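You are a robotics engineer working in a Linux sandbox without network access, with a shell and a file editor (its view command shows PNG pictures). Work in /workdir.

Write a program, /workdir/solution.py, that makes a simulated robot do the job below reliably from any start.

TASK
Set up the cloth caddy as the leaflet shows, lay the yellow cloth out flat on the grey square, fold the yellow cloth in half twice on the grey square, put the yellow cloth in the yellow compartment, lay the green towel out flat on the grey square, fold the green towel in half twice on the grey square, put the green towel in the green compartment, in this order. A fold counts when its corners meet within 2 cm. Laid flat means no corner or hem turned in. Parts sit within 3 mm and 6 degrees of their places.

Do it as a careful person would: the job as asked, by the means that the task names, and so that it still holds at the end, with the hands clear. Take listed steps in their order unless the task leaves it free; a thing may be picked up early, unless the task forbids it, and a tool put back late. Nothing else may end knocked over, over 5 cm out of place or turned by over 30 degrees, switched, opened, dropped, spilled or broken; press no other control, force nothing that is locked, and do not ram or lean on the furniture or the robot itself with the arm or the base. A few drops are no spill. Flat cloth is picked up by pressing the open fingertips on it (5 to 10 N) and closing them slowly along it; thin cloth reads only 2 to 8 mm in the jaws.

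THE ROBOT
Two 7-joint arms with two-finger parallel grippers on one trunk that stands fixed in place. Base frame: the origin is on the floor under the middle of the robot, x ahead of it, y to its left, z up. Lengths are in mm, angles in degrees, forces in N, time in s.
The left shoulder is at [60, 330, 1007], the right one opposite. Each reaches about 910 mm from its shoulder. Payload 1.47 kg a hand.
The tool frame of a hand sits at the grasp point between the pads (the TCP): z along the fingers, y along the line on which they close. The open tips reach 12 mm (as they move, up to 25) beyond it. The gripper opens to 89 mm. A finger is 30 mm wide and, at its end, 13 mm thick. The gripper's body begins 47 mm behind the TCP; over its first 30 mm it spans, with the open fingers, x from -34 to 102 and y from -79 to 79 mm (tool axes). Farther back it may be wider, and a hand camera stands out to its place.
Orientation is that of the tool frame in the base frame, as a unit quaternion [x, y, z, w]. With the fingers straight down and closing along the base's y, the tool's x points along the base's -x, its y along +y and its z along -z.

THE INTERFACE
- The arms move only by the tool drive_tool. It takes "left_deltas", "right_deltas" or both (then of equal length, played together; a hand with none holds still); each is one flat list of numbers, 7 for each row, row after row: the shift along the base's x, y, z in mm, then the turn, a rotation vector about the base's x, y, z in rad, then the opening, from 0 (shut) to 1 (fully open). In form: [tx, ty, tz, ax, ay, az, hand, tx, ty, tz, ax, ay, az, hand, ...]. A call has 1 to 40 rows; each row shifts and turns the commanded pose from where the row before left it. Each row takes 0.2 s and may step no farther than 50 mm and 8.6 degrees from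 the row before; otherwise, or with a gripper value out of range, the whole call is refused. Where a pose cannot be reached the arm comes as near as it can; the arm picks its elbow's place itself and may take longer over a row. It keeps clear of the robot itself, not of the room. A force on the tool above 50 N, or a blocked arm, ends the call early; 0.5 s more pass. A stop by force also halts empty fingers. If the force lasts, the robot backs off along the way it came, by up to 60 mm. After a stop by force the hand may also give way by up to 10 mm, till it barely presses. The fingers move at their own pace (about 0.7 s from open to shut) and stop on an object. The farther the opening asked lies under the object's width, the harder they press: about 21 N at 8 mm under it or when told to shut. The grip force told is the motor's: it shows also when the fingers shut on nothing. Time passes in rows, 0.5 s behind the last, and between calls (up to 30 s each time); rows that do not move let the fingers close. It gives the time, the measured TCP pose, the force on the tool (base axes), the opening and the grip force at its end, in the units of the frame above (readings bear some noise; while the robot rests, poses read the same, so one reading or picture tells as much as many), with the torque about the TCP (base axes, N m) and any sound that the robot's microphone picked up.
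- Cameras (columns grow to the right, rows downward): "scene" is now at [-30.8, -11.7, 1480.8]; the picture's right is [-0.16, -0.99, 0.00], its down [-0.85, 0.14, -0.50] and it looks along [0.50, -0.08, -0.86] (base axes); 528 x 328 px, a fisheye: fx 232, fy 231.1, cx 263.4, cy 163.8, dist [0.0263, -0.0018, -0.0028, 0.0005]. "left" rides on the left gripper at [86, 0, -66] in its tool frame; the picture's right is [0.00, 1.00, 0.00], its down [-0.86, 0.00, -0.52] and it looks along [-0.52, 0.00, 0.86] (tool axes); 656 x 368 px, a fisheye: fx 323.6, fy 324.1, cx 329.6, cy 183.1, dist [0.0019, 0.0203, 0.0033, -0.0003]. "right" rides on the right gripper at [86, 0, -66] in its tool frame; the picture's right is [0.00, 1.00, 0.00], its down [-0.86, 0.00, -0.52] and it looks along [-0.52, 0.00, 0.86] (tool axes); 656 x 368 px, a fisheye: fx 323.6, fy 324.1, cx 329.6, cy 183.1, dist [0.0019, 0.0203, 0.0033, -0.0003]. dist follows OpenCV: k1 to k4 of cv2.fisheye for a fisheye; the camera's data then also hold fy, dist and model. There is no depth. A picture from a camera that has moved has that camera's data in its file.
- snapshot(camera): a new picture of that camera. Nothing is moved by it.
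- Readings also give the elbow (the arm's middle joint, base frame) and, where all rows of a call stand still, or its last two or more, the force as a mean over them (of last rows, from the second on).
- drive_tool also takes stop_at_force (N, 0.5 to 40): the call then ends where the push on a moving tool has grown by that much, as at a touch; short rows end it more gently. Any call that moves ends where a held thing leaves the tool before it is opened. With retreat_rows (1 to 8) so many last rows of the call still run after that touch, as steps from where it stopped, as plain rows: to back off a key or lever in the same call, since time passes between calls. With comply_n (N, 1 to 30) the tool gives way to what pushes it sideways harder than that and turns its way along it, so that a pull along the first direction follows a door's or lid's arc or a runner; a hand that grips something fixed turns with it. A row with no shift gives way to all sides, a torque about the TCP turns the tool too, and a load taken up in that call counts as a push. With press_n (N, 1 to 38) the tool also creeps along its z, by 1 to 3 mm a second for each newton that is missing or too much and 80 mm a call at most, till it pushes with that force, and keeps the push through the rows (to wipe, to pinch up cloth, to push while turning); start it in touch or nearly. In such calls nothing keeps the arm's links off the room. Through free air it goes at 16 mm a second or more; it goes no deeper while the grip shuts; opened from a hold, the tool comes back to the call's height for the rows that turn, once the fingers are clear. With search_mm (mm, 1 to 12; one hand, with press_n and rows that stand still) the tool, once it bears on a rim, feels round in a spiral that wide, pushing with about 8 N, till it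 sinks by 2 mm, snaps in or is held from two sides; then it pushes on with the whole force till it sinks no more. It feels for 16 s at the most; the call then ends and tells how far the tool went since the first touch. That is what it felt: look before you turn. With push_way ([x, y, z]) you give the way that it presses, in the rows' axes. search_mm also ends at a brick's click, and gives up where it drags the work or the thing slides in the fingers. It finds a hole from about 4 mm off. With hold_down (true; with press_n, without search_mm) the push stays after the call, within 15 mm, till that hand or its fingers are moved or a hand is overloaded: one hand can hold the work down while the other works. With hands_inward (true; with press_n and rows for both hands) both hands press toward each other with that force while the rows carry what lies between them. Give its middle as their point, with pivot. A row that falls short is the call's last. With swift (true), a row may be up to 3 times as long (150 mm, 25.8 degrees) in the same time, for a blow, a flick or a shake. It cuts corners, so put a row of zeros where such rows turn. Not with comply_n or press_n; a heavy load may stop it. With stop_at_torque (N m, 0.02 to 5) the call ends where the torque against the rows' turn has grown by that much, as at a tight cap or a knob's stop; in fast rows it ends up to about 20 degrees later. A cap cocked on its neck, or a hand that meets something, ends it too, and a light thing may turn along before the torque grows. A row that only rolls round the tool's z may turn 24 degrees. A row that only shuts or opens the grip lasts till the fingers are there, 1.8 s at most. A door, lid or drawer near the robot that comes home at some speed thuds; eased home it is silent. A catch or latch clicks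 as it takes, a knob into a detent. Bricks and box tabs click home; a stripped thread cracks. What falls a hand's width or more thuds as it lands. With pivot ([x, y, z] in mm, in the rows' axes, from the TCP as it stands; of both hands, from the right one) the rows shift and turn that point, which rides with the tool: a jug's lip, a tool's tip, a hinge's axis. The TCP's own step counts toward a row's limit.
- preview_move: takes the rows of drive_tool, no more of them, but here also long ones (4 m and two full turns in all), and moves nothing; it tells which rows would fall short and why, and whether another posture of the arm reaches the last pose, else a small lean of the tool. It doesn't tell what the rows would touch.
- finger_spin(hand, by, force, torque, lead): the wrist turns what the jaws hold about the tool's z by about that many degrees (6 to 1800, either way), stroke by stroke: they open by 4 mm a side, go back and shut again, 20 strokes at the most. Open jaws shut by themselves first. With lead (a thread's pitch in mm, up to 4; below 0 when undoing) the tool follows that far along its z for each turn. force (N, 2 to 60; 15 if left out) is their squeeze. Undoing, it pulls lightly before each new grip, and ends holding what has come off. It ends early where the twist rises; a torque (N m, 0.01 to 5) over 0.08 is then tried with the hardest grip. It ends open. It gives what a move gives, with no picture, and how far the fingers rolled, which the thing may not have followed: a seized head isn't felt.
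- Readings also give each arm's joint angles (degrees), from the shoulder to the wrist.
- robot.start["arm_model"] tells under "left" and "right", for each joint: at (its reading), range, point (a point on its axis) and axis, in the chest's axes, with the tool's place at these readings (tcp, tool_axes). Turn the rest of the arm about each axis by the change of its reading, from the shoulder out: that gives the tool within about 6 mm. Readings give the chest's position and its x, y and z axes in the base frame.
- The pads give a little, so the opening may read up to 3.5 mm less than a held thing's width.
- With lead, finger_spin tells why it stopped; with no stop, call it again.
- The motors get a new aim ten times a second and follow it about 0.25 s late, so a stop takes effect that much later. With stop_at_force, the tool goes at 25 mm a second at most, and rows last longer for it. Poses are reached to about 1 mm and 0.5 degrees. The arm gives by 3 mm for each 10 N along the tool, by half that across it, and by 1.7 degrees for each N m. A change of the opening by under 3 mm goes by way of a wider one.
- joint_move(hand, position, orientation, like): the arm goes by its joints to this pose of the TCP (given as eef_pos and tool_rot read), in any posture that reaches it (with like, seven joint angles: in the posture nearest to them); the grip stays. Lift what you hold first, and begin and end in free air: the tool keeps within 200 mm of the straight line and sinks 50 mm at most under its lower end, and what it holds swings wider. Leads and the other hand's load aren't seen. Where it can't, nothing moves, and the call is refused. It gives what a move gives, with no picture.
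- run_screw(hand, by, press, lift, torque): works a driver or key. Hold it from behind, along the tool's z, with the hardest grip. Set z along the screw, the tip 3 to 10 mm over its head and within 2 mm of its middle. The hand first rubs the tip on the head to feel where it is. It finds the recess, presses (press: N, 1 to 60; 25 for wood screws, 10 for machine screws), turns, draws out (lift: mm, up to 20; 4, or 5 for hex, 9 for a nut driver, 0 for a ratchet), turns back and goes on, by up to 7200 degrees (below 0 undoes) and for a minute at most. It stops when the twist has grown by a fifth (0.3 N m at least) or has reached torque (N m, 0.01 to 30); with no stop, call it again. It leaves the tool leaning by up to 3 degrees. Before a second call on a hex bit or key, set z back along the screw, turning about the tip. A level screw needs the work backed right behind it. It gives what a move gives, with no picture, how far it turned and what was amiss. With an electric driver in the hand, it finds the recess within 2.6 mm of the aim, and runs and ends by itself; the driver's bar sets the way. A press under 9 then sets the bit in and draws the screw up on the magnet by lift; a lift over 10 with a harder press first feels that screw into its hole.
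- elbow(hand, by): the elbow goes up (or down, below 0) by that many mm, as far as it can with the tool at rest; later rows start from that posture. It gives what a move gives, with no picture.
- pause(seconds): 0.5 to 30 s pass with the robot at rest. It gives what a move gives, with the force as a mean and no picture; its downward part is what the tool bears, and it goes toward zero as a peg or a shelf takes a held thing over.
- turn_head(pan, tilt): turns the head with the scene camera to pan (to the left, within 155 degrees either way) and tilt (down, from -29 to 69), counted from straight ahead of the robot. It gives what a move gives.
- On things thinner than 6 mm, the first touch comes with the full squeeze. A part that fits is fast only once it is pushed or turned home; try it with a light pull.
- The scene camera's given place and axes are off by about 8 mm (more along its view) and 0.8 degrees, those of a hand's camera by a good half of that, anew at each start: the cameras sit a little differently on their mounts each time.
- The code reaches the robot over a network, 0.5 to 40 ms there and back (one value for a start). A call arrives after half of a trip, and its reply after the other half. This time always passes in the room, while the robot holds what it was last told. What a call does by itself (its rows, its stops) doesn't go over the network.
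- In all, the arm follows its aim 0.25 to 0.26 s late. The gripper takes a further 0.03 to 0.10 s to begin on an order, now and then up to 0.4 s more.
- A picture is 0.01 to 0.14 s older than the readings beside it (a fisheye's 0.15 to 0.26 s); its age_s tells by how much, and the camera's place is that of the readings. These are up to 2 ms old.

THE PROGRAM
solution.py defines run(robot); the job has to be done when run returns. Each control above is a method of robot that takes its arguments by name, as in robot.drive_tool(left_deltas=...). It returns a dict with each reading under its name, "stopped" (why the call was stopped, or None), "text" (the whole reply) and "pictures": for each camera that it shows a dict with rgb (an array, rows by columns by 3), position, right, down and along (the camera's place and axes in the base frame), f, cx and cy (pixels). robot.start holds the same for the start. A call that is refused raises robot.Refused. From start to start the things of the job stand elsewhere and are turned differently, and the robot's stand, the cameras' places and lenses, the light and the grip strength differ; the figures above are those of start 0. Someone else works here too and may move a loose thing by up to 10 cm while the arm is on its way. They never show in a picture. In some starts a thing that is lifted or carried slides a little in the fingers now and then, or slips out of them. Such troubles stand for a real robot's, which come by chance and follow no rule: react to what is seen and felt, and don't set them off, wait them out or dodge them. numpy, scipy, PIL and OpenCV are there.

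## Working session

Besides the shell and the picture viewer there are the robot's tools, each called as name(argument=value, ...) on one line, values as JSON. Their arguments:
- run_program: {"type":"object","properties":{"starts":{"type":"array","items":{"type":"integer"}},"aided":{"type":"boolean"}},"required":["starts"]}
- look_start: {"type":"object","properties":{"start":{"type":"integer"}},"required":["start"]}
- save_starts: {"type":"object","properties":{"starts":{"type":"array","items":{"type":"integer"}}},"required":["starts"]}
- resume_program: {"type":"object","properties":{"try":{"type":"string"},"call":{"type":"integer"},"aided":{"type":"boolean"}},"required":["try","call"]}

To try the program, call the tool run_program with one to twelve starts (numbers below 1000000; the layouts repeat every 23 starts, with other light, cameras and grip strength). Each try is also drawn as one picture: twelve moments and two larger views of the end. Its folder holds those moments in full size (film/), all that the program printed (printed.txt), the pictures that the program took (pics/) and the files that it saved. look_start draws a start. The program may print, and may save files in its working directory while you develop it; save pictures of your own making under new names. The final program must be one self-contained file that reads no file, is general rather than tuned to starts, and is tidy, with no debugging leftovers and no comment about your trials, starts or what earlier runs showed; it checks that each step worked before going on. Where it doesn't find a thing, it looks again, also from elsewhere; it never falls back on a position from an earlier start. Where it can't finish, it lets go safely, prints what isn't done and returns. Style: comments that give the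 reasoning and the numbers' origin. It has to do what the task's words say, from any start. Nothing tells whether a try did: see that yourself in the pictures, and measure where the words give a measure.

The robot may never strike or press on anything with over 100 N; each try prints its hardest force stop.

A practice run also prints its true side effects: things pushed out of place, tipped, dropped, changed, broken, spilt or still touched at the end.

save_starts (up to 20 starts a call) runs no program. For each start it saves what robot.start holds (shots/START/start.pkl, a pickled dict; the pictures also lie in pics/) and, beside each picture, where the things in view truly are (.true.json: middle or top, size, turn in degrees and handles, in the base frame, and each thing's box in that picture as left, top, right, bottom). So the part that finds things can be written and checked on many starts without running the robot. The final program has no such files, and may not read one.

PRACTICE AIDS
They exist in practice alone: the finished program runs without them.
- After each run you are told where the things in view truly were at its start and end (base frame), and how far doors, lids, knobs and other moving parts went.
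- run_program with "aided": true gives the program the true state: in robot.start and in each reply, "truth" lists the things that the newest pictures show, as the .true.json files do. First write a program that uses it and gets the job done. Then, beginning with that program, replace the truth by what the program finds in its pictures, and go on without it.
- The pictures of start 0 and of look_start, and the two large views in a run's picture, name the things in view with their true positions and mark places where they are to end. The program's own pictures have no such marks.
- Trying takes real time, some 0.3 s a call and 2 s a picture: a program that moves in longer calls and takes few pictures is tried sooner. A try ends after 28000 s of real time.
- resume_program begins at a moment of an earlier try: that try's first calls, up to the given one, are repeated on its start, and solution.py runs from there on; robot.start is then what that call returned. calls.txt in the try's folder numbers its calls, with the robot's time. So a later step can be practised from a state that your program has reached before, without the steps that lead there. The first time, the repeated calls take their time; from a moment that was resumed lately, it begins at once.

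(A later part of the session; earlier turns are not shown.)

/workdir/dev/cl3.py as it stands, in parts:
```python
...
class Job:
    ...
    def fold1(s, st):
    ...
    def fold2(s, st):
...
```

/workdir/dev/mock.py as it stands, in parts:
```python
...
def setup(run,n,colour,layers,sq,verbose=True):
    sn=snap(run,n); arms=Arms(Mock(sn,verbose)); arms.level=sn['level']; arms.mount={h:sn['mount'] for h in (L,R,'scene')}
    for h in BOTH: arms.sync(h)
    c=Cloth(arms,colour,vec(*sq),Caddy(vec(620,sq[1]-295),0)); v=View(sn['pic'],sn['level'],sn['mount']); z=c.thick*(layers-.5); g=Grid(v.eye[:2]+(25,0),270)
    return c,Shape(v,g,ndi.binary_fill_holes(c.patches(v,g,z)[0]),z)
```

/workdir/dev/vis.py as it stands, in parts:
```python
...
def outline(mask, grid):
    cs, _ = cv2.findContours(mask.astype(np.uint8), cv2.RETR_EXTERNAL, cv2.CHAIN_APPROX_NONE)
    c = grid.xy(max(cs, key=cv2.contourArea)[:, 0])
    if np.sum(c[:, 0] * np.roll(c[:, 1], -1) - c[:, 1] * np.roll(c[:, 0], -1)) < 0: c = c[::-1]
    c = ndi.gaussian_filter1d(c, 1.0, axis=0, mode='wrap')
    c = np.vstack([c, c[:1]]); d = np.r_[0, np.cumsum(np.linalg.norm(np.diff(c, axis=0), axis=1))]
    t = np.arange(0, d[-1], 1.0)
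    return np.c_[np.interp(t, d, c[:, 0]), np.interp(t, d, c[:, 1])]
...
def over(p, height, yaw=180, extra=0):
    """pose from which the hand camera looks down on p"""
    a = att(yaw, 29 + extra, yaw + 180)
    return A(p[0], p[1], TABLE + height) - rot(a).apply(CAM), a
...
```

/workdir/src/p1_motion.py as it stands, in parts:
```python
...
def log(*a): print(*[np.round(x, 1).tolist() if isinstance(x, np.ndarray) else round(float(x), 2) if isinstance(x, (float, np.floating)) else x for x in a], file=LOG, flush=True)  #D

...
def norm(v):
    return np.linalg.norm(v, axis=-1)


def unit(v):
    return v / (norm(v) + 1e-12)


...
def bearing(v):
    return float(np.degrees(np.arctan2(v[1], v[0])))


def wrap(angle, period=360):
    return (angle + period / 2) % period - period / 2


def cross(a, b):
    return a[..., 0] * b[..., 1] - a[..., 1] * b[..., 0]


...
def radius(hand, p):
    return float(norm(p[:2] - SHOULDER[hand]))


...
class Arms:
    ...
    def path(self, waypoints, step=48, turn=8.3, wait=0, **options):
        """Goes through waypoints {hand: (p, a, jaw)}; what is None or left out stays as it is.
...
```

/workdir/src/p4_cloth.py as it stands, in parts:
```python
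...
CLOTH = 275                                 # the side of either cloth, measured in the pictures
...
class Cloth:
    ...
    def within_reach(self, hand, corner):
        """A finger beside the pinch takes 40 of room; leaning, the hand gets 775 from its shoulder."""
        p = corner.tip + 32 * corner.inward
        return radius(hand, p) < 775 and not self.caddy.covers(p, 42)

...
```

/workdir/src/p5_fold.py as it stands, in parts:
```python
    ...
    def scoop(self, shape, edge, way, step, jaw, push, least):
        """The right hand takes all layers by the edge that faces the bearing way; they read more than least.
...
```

View /workdir/dev/m.png

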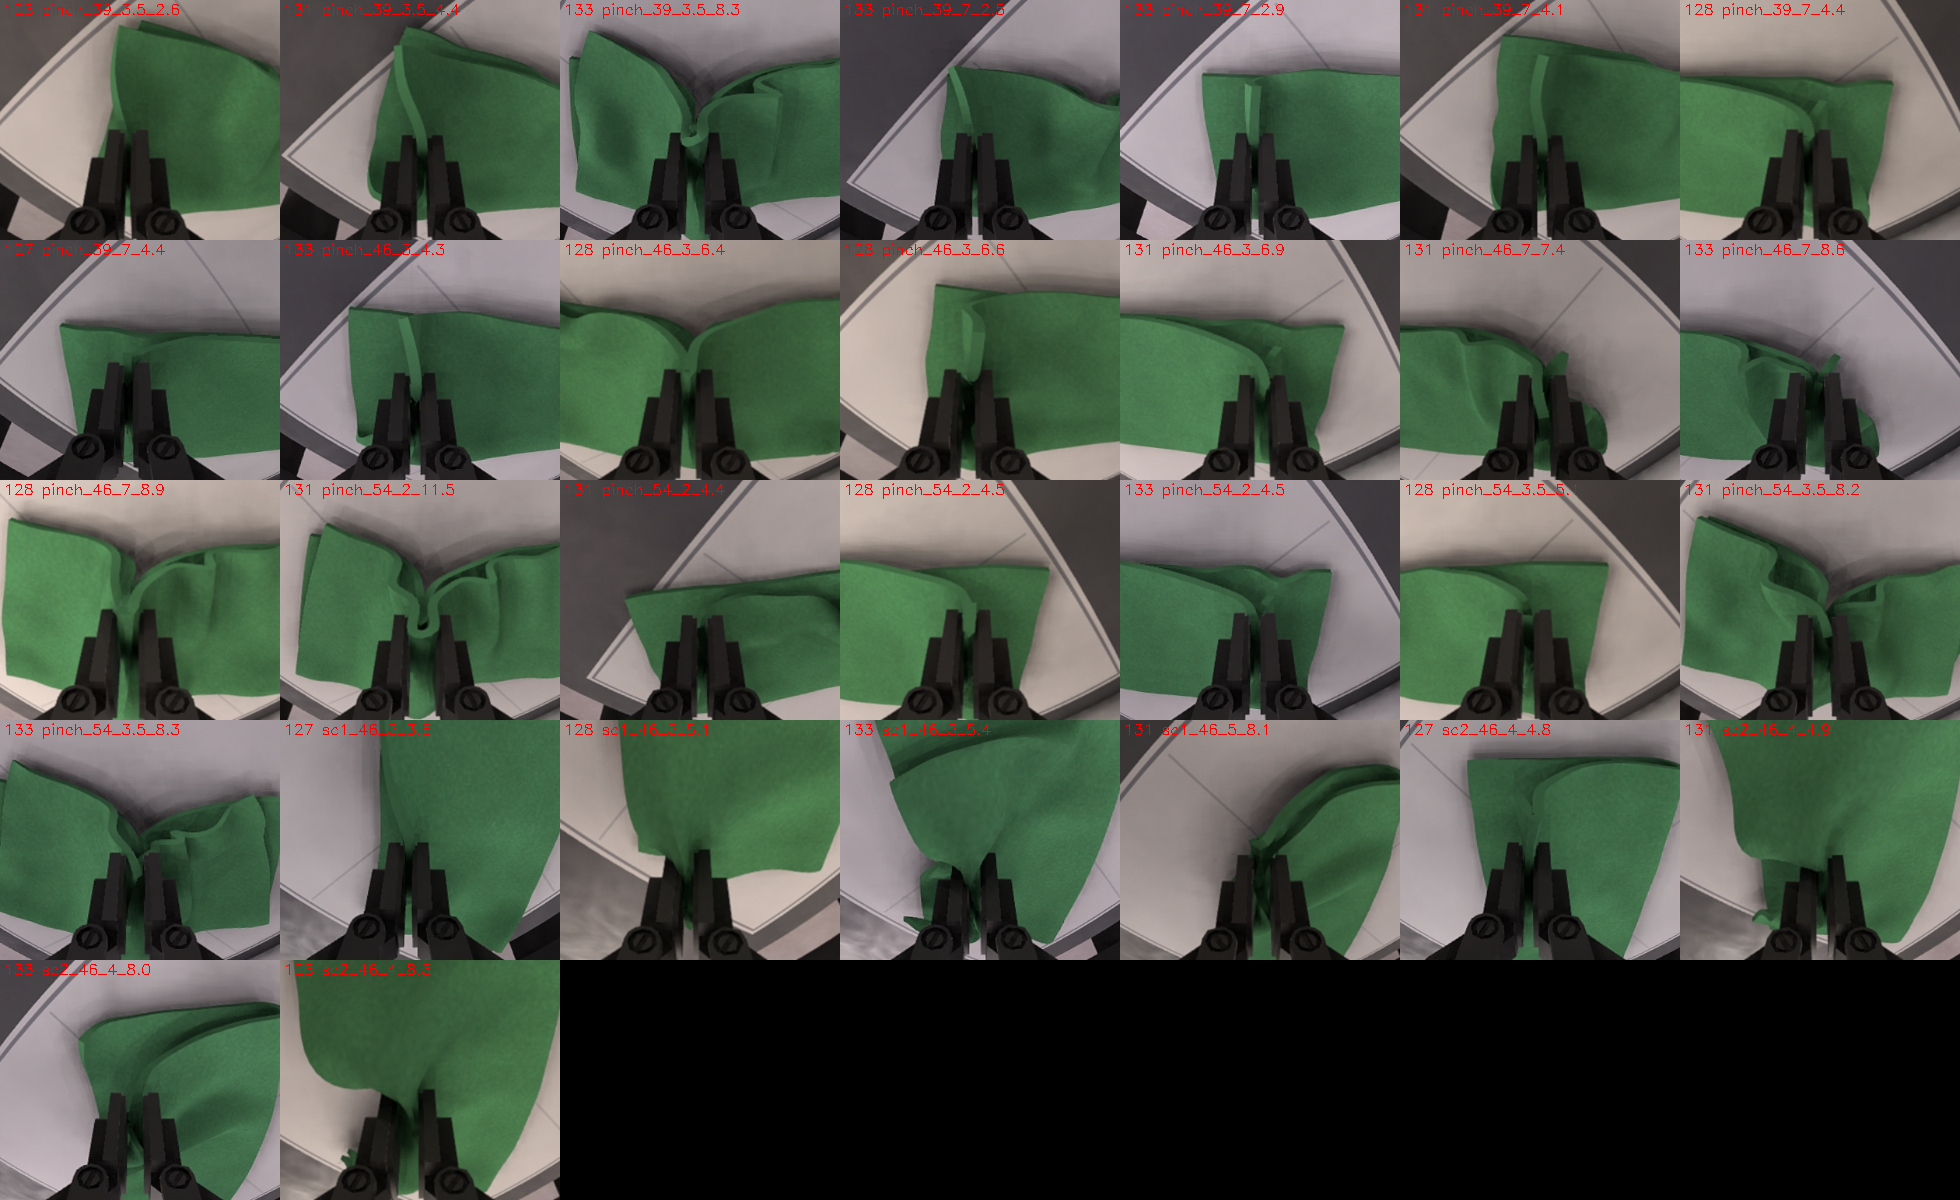

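```bash
cd /workdir; cat dev/t12.py | head -30; awk '/VARIANT/{p=1} p' runs/032_start125/log.txt | cut -c1-150; python3 - <<'E'
import cv2,glob,numpy as np
ims=[]
for k in (124,129,132,126,134,130,135):
    d=f'/workdir/runs/032_start{k}'
    t=lambda f:cv2.resize(cv2.imread(f)[120:420,120:420],(280,280))
    p=lambda f:cv2.resize(cv2.imread(f)[40:368,166:494],(280,280))
    col=[t(sorted(glob.glob(d+'/top*fold1.png'))[-1]),p(sorted(glob.glob(d+'/peek*scoop.png'))[0]),p(glob.glob(d+'/peek*over.png')[0]),cv2.resize(cv2.imread(glob.glob(d+'/top*fold2.png')[0])[160:380,160:380],(280,280))]
    cv2.putText(col[0],str(k),(3,14),0,0.5,(0,0,255),1); ims.append(np.vstack(col))
cv2.imwrite('/workdir/dev/m.png',np.hstack(ims))
E
```

```text
import sys,glob,pickle,cv2,re,numpy as np,os
sys.path.insert(0,'/workdir'); os.chdir('/tmp')
from solution import *
# t12.py colour pattern run:starts ... : packs in plan, contrast raised, 10 mm ticks
col=sys.argv[1]; pat=sys.argv[2]; ims=[]
for a in sys.argv[3:]:
    run,ks=a.split(':')
    for k in ks.split(','):
        d0=f'/workdir/runs/{run}_start{k}'
        for f1 in sorted(glob.glob(d0+f'/top*{pat}.png')):
            n=int(re.findall(r'top(\d+)',f1)[0])
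            s=pickle.load(open(glob.glob(f'{d0}/snap_{n:03d}_*')[0],'rb')); v=View(s['pic'],s['level'],s['mount'])
            for c in (['yellow','green'] if col=='both' else [col]):
                z=THICK[c]*3; g=Grid(v.eye[:2]+(25,0),130,2); m=v.plan(v.colourness(c),g,z)>0.5
                b=g.blobs(m,9000)
                if not b: continue
                g=Grid(g.middle(b[0]),100,0.625); im=v.plan(v.rgb,g,z).astype(np.float32); m=v.plan(v.colourness(c),g,z)>0.5
                grey=im[...,1]; med=np.median(grey[m]); e=np.clip(150+(grey/med-1)*420,0,255)
                out=np.where(m[...,None],e[...,None]*(vec(0.35,0.95,1) if c=='yellow' else vec(0.6,1,0.5)),235).astype(np.uint8)
                for t in range(0,321,32): out[t:t+1,:6]=0; out[:6,t:t+1]=0
                cv2.putText(out,f'{run}:{k}:{n}',(10,312),0,0.55,(0,0,255),1); ims.append(out)
while len(ims)%6: ims.append(ims[0]*0)
cv2.imwrite('/workdir/dev/t.png',np.vstack([np.hstack(ims[i:i+6]) for i in range(0,len(ims),6)]))
VARIANT A
   untwist left [-103.3, -15.4, 108.8, 113.0, 18.7, 25.3, -2.9] [-23.6, 6.8, 33.3, 112.7, -20.7, 25.5, 24.2]
look 017 t 99.3 cover 0.4 centre [804.7, 237.3] sides [199.3, 64.3, 237.5, 172.8] fill 1.22 seams 4066 oblong [230.7, 198.2, 57.3]
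  pinch left 54.0 z [27.3] [37.4] f [8.3] open [6.4] [6.4]
look 019_d t 117.8 cover 0.42 centre [620.1, -11.2] sides [328.9, 20.7, 363.7, 62.4] fill 2.47 seams 1336 oblong [363.3, 163.1, 62.0]
  pinch left 54.0 z [30.5] [41.5] f [7.6] open [4.5] [2.6]
  partner 021_p 11.0 381.97
  trail
  partner 022_p 6.99 392.0
  pinch right 54.0 z [27.9] [39.9] f [8.1] open [11.4] [10.8]
   STOP 83 stopped in row 3 (left hand): the held thing left the tool; the commanded pose is now the measured one
   STOP 84 stopped in row 1 (left hand): the held thing left the tool; the commanded pose is now the measured one
  low 329.64
look 024_x t 168.0 cover 0.51 centre [533.0, -48.0] sides [390.3, 29.6, 372.7, 10.1] fill 5.73 seams 0 oblong [394.3, 159.5, 81.5]
  pinch left 54.0 z [34.9] [44.2] f [7.1] open [7.4] [6.2]
  pinch right 54.0 z [29.6] [41.4] f [7.7] open [7.2] [4.4]
  low 195.62
  way 1 stretched 190.5 5.3 4.4
  unhook None 0.0 0.0
look 028_s t 208.1 cover 0.58 centre [688.1, -7.9] sides [270.2, 60.2, 341.1, 255.5] fill 1.07 seams 586 oblong [294.1, 260.0, 71.6]
  pinch left 54.0 z [27.6] [39.3] f [8.1] open [5.6] [5.6]
  trail
  partner 030_p 7.8 315.81
  pinch right 54.0 z [32.7] [44.0] f [6.4] open [9.3] [9.3]
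  low 274.79
look 032_x t 251.0 cover 0.46 centre [584.8, -41.9] sides [356.9, 41.2, 367.0, 4.6] fill 4.42 seams 688 oblong [367.0, 158.4, 101.4]
  pinch left 54.0 z [33.1] [43.5] f [7.3] open [6.6] [6.3]
  partner 034_p inf 157.49
  trail
  partner 035_p 4.89 337.11
  pinch right 54.0 z [30.3] [42.4] f [6.8] open [11.6] [11.2]
  low 274.62
look 037_x t 298.0 cover 0.49 centre [562.7, -18.4] sides [347.5, 21.3, 347.3, 22.9] fill 4.86 seams 235 oblong [356.8, 177.7, 78.8]
  pinch left 54.0 z [28.9] [40.6] f [6.9] open [6.9] [6.5]
  partner 039_p 8.15 258.67
  trail
  partner 040_p 4.99 318.21
  pinch right 54.0 z [29.8] [41.9] f [6.6] open [4.4] [4.4]
  low 274.92
look 042_x t 345.4 cover 0.4 centre [549.3, -15.9] sides [311.8, 118.3, 274.8, 14.6] fill 1.66 seams 1046 oblong [294.7, 154.7, 71.9]
  pinch left 54.0 z [29.0] [40.3] f [8.7] open [12.3] [8.1]
  trail
  partner 044_p 4.88 317.97
  pinch right 54.0 z [28.1] [40.7] f [7.6] open [4.6] [4.6]
  low 273.16
look 046_x t 385.8 cover 0.53 centre [546.1, -13.5] sides [171.6, 138.0, 275.9, 252.1] fill 1.09 seams 19 oblong [274.3, 239.9, 45.4]
FAILED the green cloth could not be laid flat
END 385.8
```

View /workdir/dev/m.png

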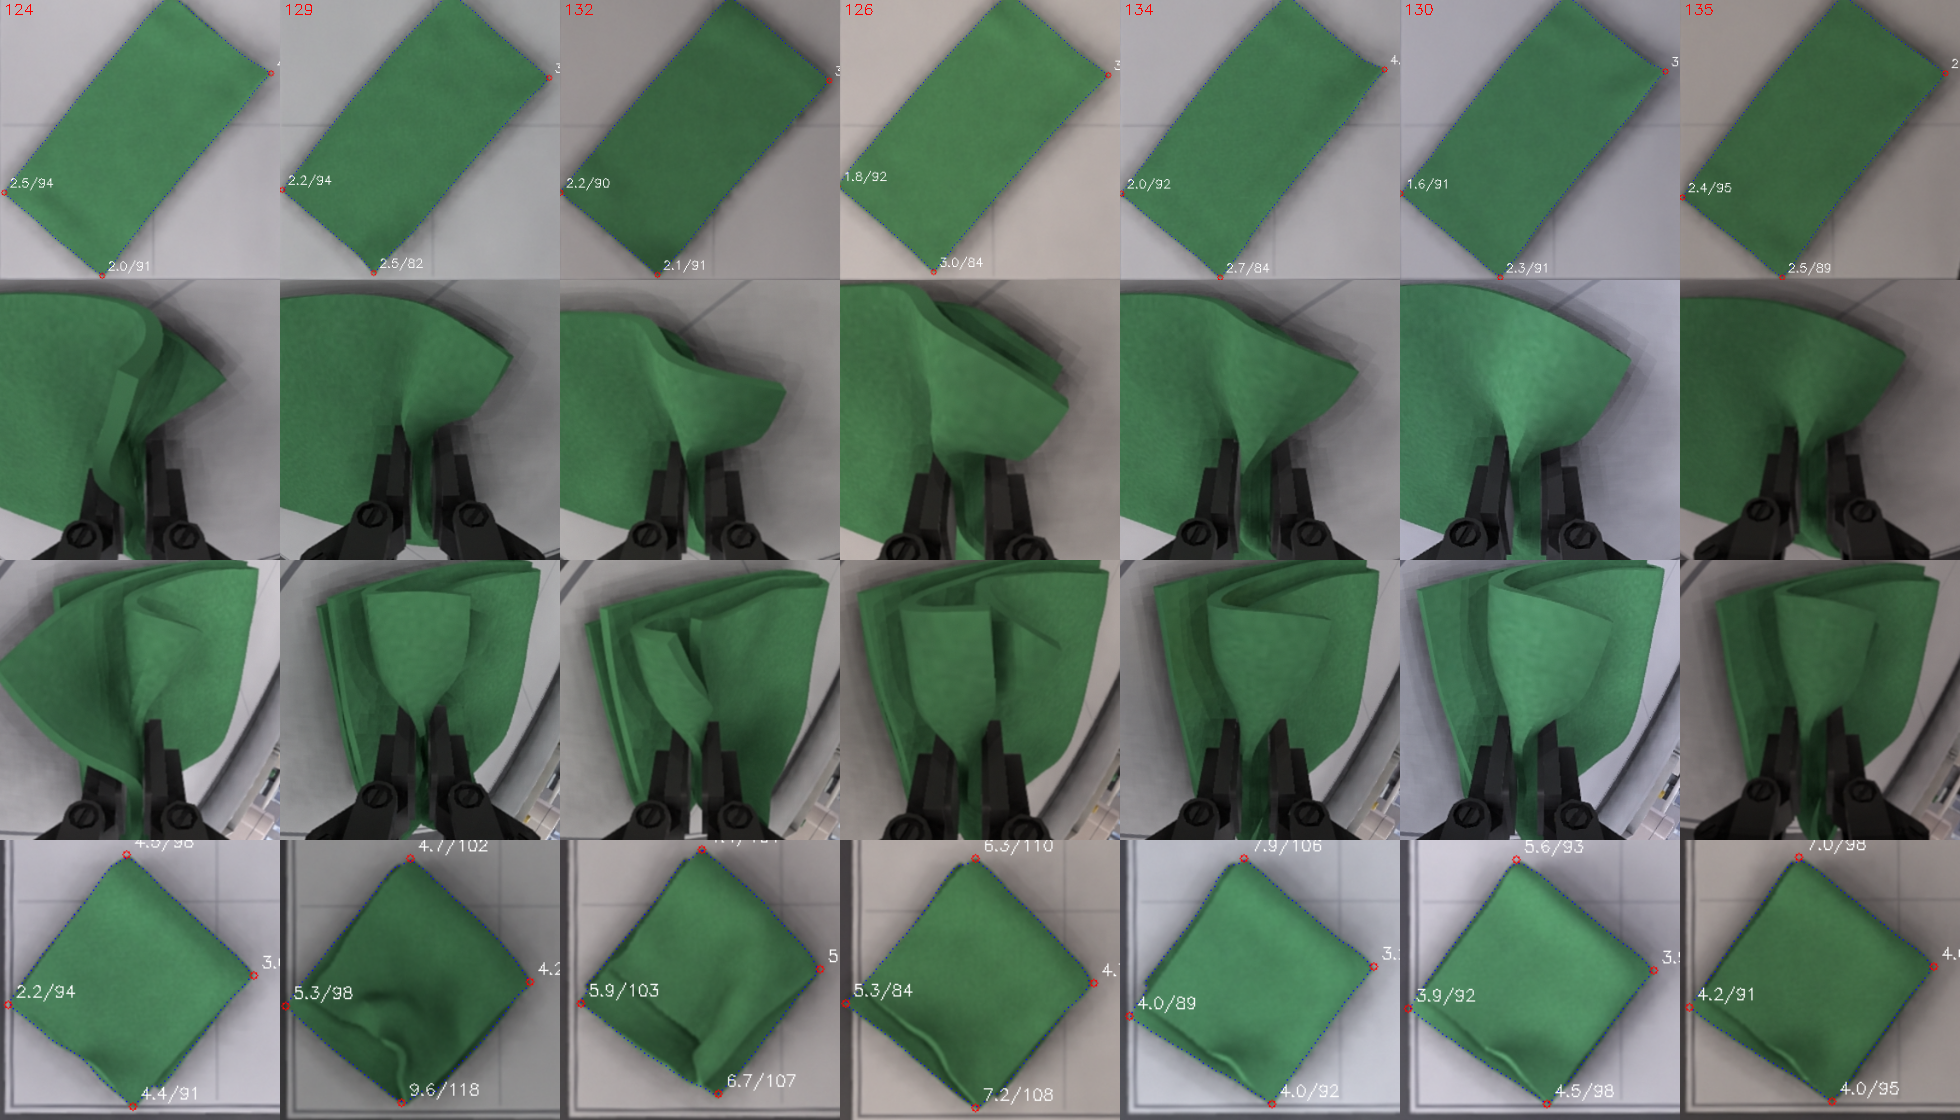

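```bash
cd /workdir; python3 - <<'E'
import cv2,glob,numpy as np,re
ims=[]
for d in sorted(glob.glob('/workdir/runs/03[12]_start*')):
    t=open(d+'/log.txt').read()
    for m in re.finditer(r'  trail\n(?:   [^\n]*\n)*  partner (\w+) (\S+) (\S+)\n(.*?)look (\w+) t \S+ cover (\S+)',t,re.S):
        if float(m[3])<300: continue
        im=cv2.imread(f'{d}/top{m[1]}.png'); im=cv2.resize(im[70:530,40:560],(312,276),interpolation=cv2.INTER_AREA)
        cv2.putText(im,f'{d[-3:]}:{m[1]} {m[3]} >{m[6]}',(3,14),0,0.5,(0,0,255),1); ims.append(im)
print(len(ims)); ims=ims[:24]
while len(ims)%6: ims.append(ims[0]*0)
cv2.imwrite('/workdir/dev/m.png',np.vstack([np.hstack(ims[i:i+6]) for i in range(0,len(ims),6)]))
out=[]
for d in sorted(glob.glob('/workdir/runs/03[12]_start*')):
    t=open(d+'/log.txt').read()
    for m in re.finditer(r'cover (\S+)[^\n]*\n((?:(?!look).)*?)  trail\n(?:   [^\n]*\n)*  partner (\w+) (\S+) (\S+)\n(.*?)look (\w+) t \S+ cover (\S+)',t,re.S):
        l=re.findall(r'pinch left \S+ .* \[(\S+)\]\n',m[2]); r=re.findall(r'pinch right \S+ .* \[(\S+)\]\n',m[6])
        out.append((float(m[5]),m[4],m[1],m[8],l[-1:],r[-1:],d[-3:],m[3]))
for o in sorted(out): print(*o)
E
```

```text
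15
5.8 inf 0.3 0.21 ['5.3'] [] 118 047_p
23.9 inf 0.27 0.28 ['8.6'] [] 119 036_p
24.06 inf 0.27 0.29 ['8.4'] [] 116 047_p
26.32 inf 0.3 0.27 ['7.3'] [] 112 095_p
27.24 inf 0.27 0.28 ['9.2'] [] 112 084_p
112.46 inf 0.27 0.25 ['9.3'] [] 120 043_p
224.1 6.93 0.51 0.82 ['5.9'] ['4.2'] 120 059_p
226.77 3.99 0.45 0.36 ['6.0'] ['6.5'] 115 066_p
228.96 3.22 0.39 0.68 ['6.4'] ['9.6'] 114 068_p
231.57 6.58 0.23 0.31 ['2.4'] ['4.3'] 118 055_p
249.83 4.34 0.27 0.4 ['4.5'] ['7.0'] 112 054_p
252.97 8.08 0.28 0.4 ['11.5'] ['7.1'] 112 103_p
254.14 5.9 0.87 0.41 ['2.1'] ['4.2'] 122 087_p
259.15 1.87 0.27 0.53 ['7.2'] ['7.4'] 117 041_p
264.43 3.41 0.5 0.54 ['8.6'] ['9.9'] 117 054_p
265.0 4.06 0.53 0.45 ['4.8'] ['7.1'] 117 066_p
267.23 4.96 0.51 0.35 ['7.5'] ['6.0'] 119 065_p
269.38 5.34 0.28 0.33 ['5.4'] ['9.5'] 113 046_p
270.13 2.54 0.51 0.49 ['6.6'] ['7.9'] 119 053_p
271.8 2.23 0.48 0.41 ['11.0'] ['4.2'] 114 078_p
272.4 5.72 0.33 0.39 ['10.4'] ['5.0'] 114 091_p
278.38 8.94 0.26 0.44 ['8.5'] ['11.5'] 123 036_p
283.39 4.17 0.54 0.43 ['5.2'] ['8.8'] 123 059_p
297.45 4.05 0.35 0.39 ['4.1'] ['2.3'] 118 082_p
306.25 5.28 0.27 0.37 ['7.5'] ['8.0'] 114 042_p
315.81 7.8 0.58 0.46 ['5.6'] ['9.3'] 125 030_p
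318.21 4.99 0.49 0.4 ['6.5'] ['4.4'] 125 040_p
353.64 7.49 0.95 0.57 ['4.3'] ['9.4'] 120 074_p
360.84 4.72 0.86 0.43 ['4.4'] ['4.4'] 112 029_p
368.43 5.09 0.52 0.47 ['4.4'] ['5.3'] 127 023_p
374.47 5.89 0.49 0.7 ['4.2'] ['5.2'] 117 081_p
377.9 4.96 0.52 0.46 ['6.0'] ['4.5'] 113 065_p
391.73 5.38 0.52 0.38 ['5.1'] ['4.8'] 114 059_p
392.0 6.99 0.42 0.51 ['2.6'] ['10.8'] 125 022_p
```

View /workdir/dev/m.png

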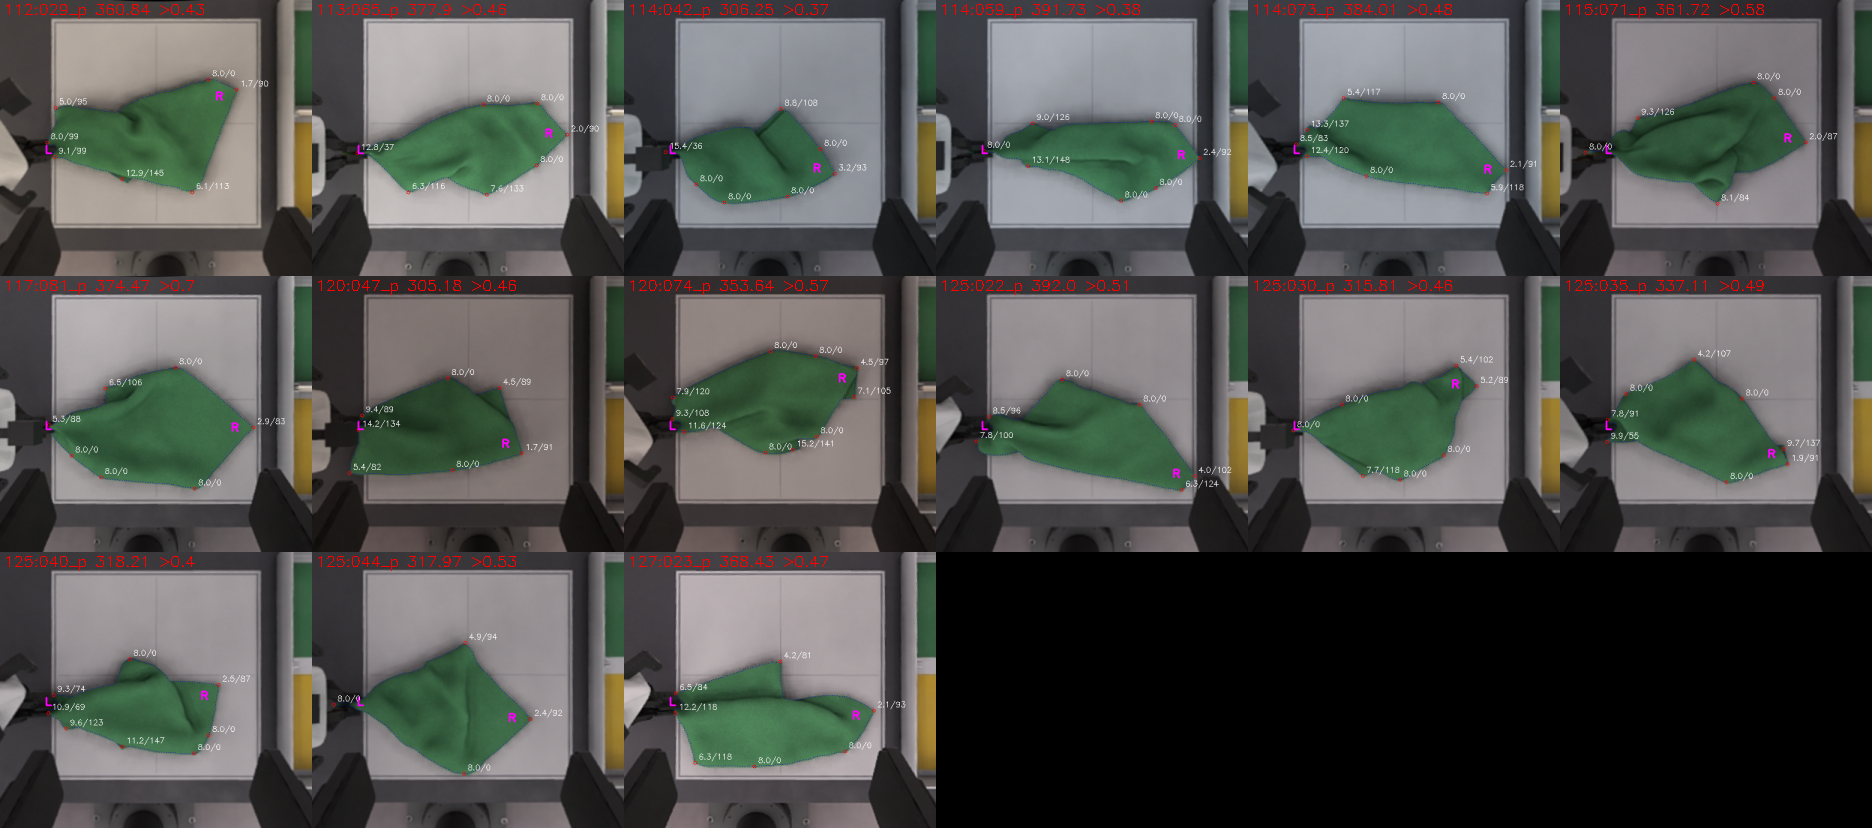

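```bash
cd /workdir; cat > dev/t26.py <<'E'
import sys,re; sys.path.insert(0,'/workdir/dev')
from mock import *
rows=[]
for d in sorted(glob.glob('/workdir/runs/03[012]_start*')):
    run=d.split('/')[-1]; k=int(run.split('start')[1]); sq={5:45,15:45,16:45,17:45,20:45,0:-5,1:-105,6:-105,11:-105,12:-105}.get(k%23,-55)
    t=open(d+'/log.txt').read(); parts=re.split(r'\nlook ',t)[1:]; folded={'green':0,'yellow':0}
    for a,b in zip(parts,parts[1:]):
        n=int(a[:3]); cov=float(a.split()[4]); cov2=float(b.split()[4]); ja=re.search(r'pinch \w+ (\d+)',a)
        if 'FLAT' in a: folded[re.search(r'FLAT (\w+)',a)[1]]=1
        if 'FLAT' in a or not ja or 'partner' in a or 'pinch right' not in a or cov>0.9: continue
        col='green' if int(ja[1])==54 else 'yellow'
        try: c,sh=setup(run,n,col,1,(605,sq),False)
        except Exception as e: continue
        best=(99,); diag=99
        for left,right in permutations(sh.corners,2):
            corners,apart,way={L:left,R:right},norm(left.tip-right.tip),unit(left.tip-right.tip)
            far=max(radius(h,x.tip+32*x.inward) for h,x in corners.items())
            if not (105<apart and way[1]>-0.25 and c.within_reach(L,left) and c.within_reach(R,right)): continue
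            i,j=sorted((left.index,right.index)); arcs=sh.outline[i:j],np.vstack([sh.outline[j:],sh.outline[:i]])
            crooked=min(np.abs(cross(arc-left.tip,way)).max() for arc in arcs); between=abs(wrap(bearing(left.inward)-bearing(right.inward)))
            db=sorted(min(x.doubt,8.5) for x in (left,right)); base=db[0]+0.7*db[1]+max(0,far-715)/25+0.7*(1-way[1])
            if apart>1.17*CLOTH: diag=min(diag,base); continue
            best=min(best,(base+min(crooked/9,3)+abs(between-90)/22+min(sh.cover,1)*abs(apart-CLOTH)/18,db[0],db[1],apart))
        rows.append((best[0],col[0],folded[col],cov,cov2,diag,*best[1:]))
for f in (0,1):
  print('folded',f)
  for lo,hi in ((0,6),(6,8),(8,10),(10,12),(12,14),(14,99)):
    r=[x for x in rows if lo<=x[0]<hi and x[2]==f]
    print(lo,hi,len(r),' '.join(f'{x[1]}{x[3]:.2f}>{x[4]:.2f}'+(f'(d{x[5]:.0f})' if x[5]<9 else '') for x in r).replace('0.','.'))
E
timeout 550 python3 dev/t26.py
```

```text
folded 0
0 6 14 y.62>.98 g.52>1.00(d8) g.60>.99(d9) g.81>.97(d3) y.79>.96 y.70>.97(d8) y.58>.98 y.42>.98 g.52>1.00(d8) y.89>.96(d4) y.47>.88 y.88>.96(d4) g.53>1.01(d7) g.89>1.00(d3)
6 8 16 g.60>1.00(d8) g.57>.99(d9) g.61>.98(d8) g.54>1.00(d8) y.64>.95 g.61>1.00(d9) g.55>1.00(d9) g.59>1.01 g.60>1.00(d9) g.61>1.00 g.69>1.00(d9) g.55>.99(d7) g.53>.99 g.56>.99 g.59>.99 g.48>1.00
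8 10 3 y.53>.97 g.55>.86 g.56>1.00(d8)
10 12 9 y.41>.35 y.36>.99 g.41>.81 y.47>.79 y.59>.96(d7) y.44>.64(d7) y.46>.85 y.85>.91(d6) g.50>.63(d9)
12 14 7 y.43>.62 y.45>.93 y.41>.64 g.48>1.00 y.64>.97(d9) y.45>.89 g.51>.58(d9)
14 99 3 y.28>.33 y.30>.50 y.23>.47
folded 1
0 6 11 g.50>.48 g.51>1.01 g.50>.49 y.45>.96 y.78>.95(d8) g.79>1.01(d4) g.49>.51 g.86>1.00(d4) g.52>.54 g.54>.54 g.51>.48
6 8 18 g.53>.99(d6) g.50>.79 g.49>.50 g.65>.99(d4) y.47>.94 g.46>.52 g.52>.52 g.51>.52 g.53>.50(d8) g.50>.50 g.54>.56 g.51>.52 g.49>.51 y.55>.97 g.46>.52 g.50>.27 g.46>.47 g.47>.50
8 10 22 g.37>.45 g.48>.49 g.39>.43 g.43>.50 y.45>.54 y.44>.50(d9) y.45>.98 y.58>.54 g.46>.79(d8) g.27>.33 g.52>.63 g.56>.53 g.52>.49 y.57>.99(d7) y.73>.69(d6) g.52>.51 g.51>.51 g.26>.42 y.26>.39 g.46>.47 g.48>.47 g.46>.29
10 12 13 g.42>.53 g.38>.92 g.41>.65 y.54>.38 y.47>.78 g.33>.43 g.37>.49 g.39>.37 g.44>.52 g.70>.86(d4) g.57>.90(d7) g.42>.80 g.80>.93(d6)
12 14 7 g.40>.52 g.38>.53 y.50>.49 y.45>.58 g.40>.77 g.58>.61 y.39>.93
14 99 10 y.30>.32 y.33>.44 y.48>.54 y.54>.71 y.71>.74 y.41>.59 y.29>.28 g.38>.39 y.39>.55 y.41>.63
```

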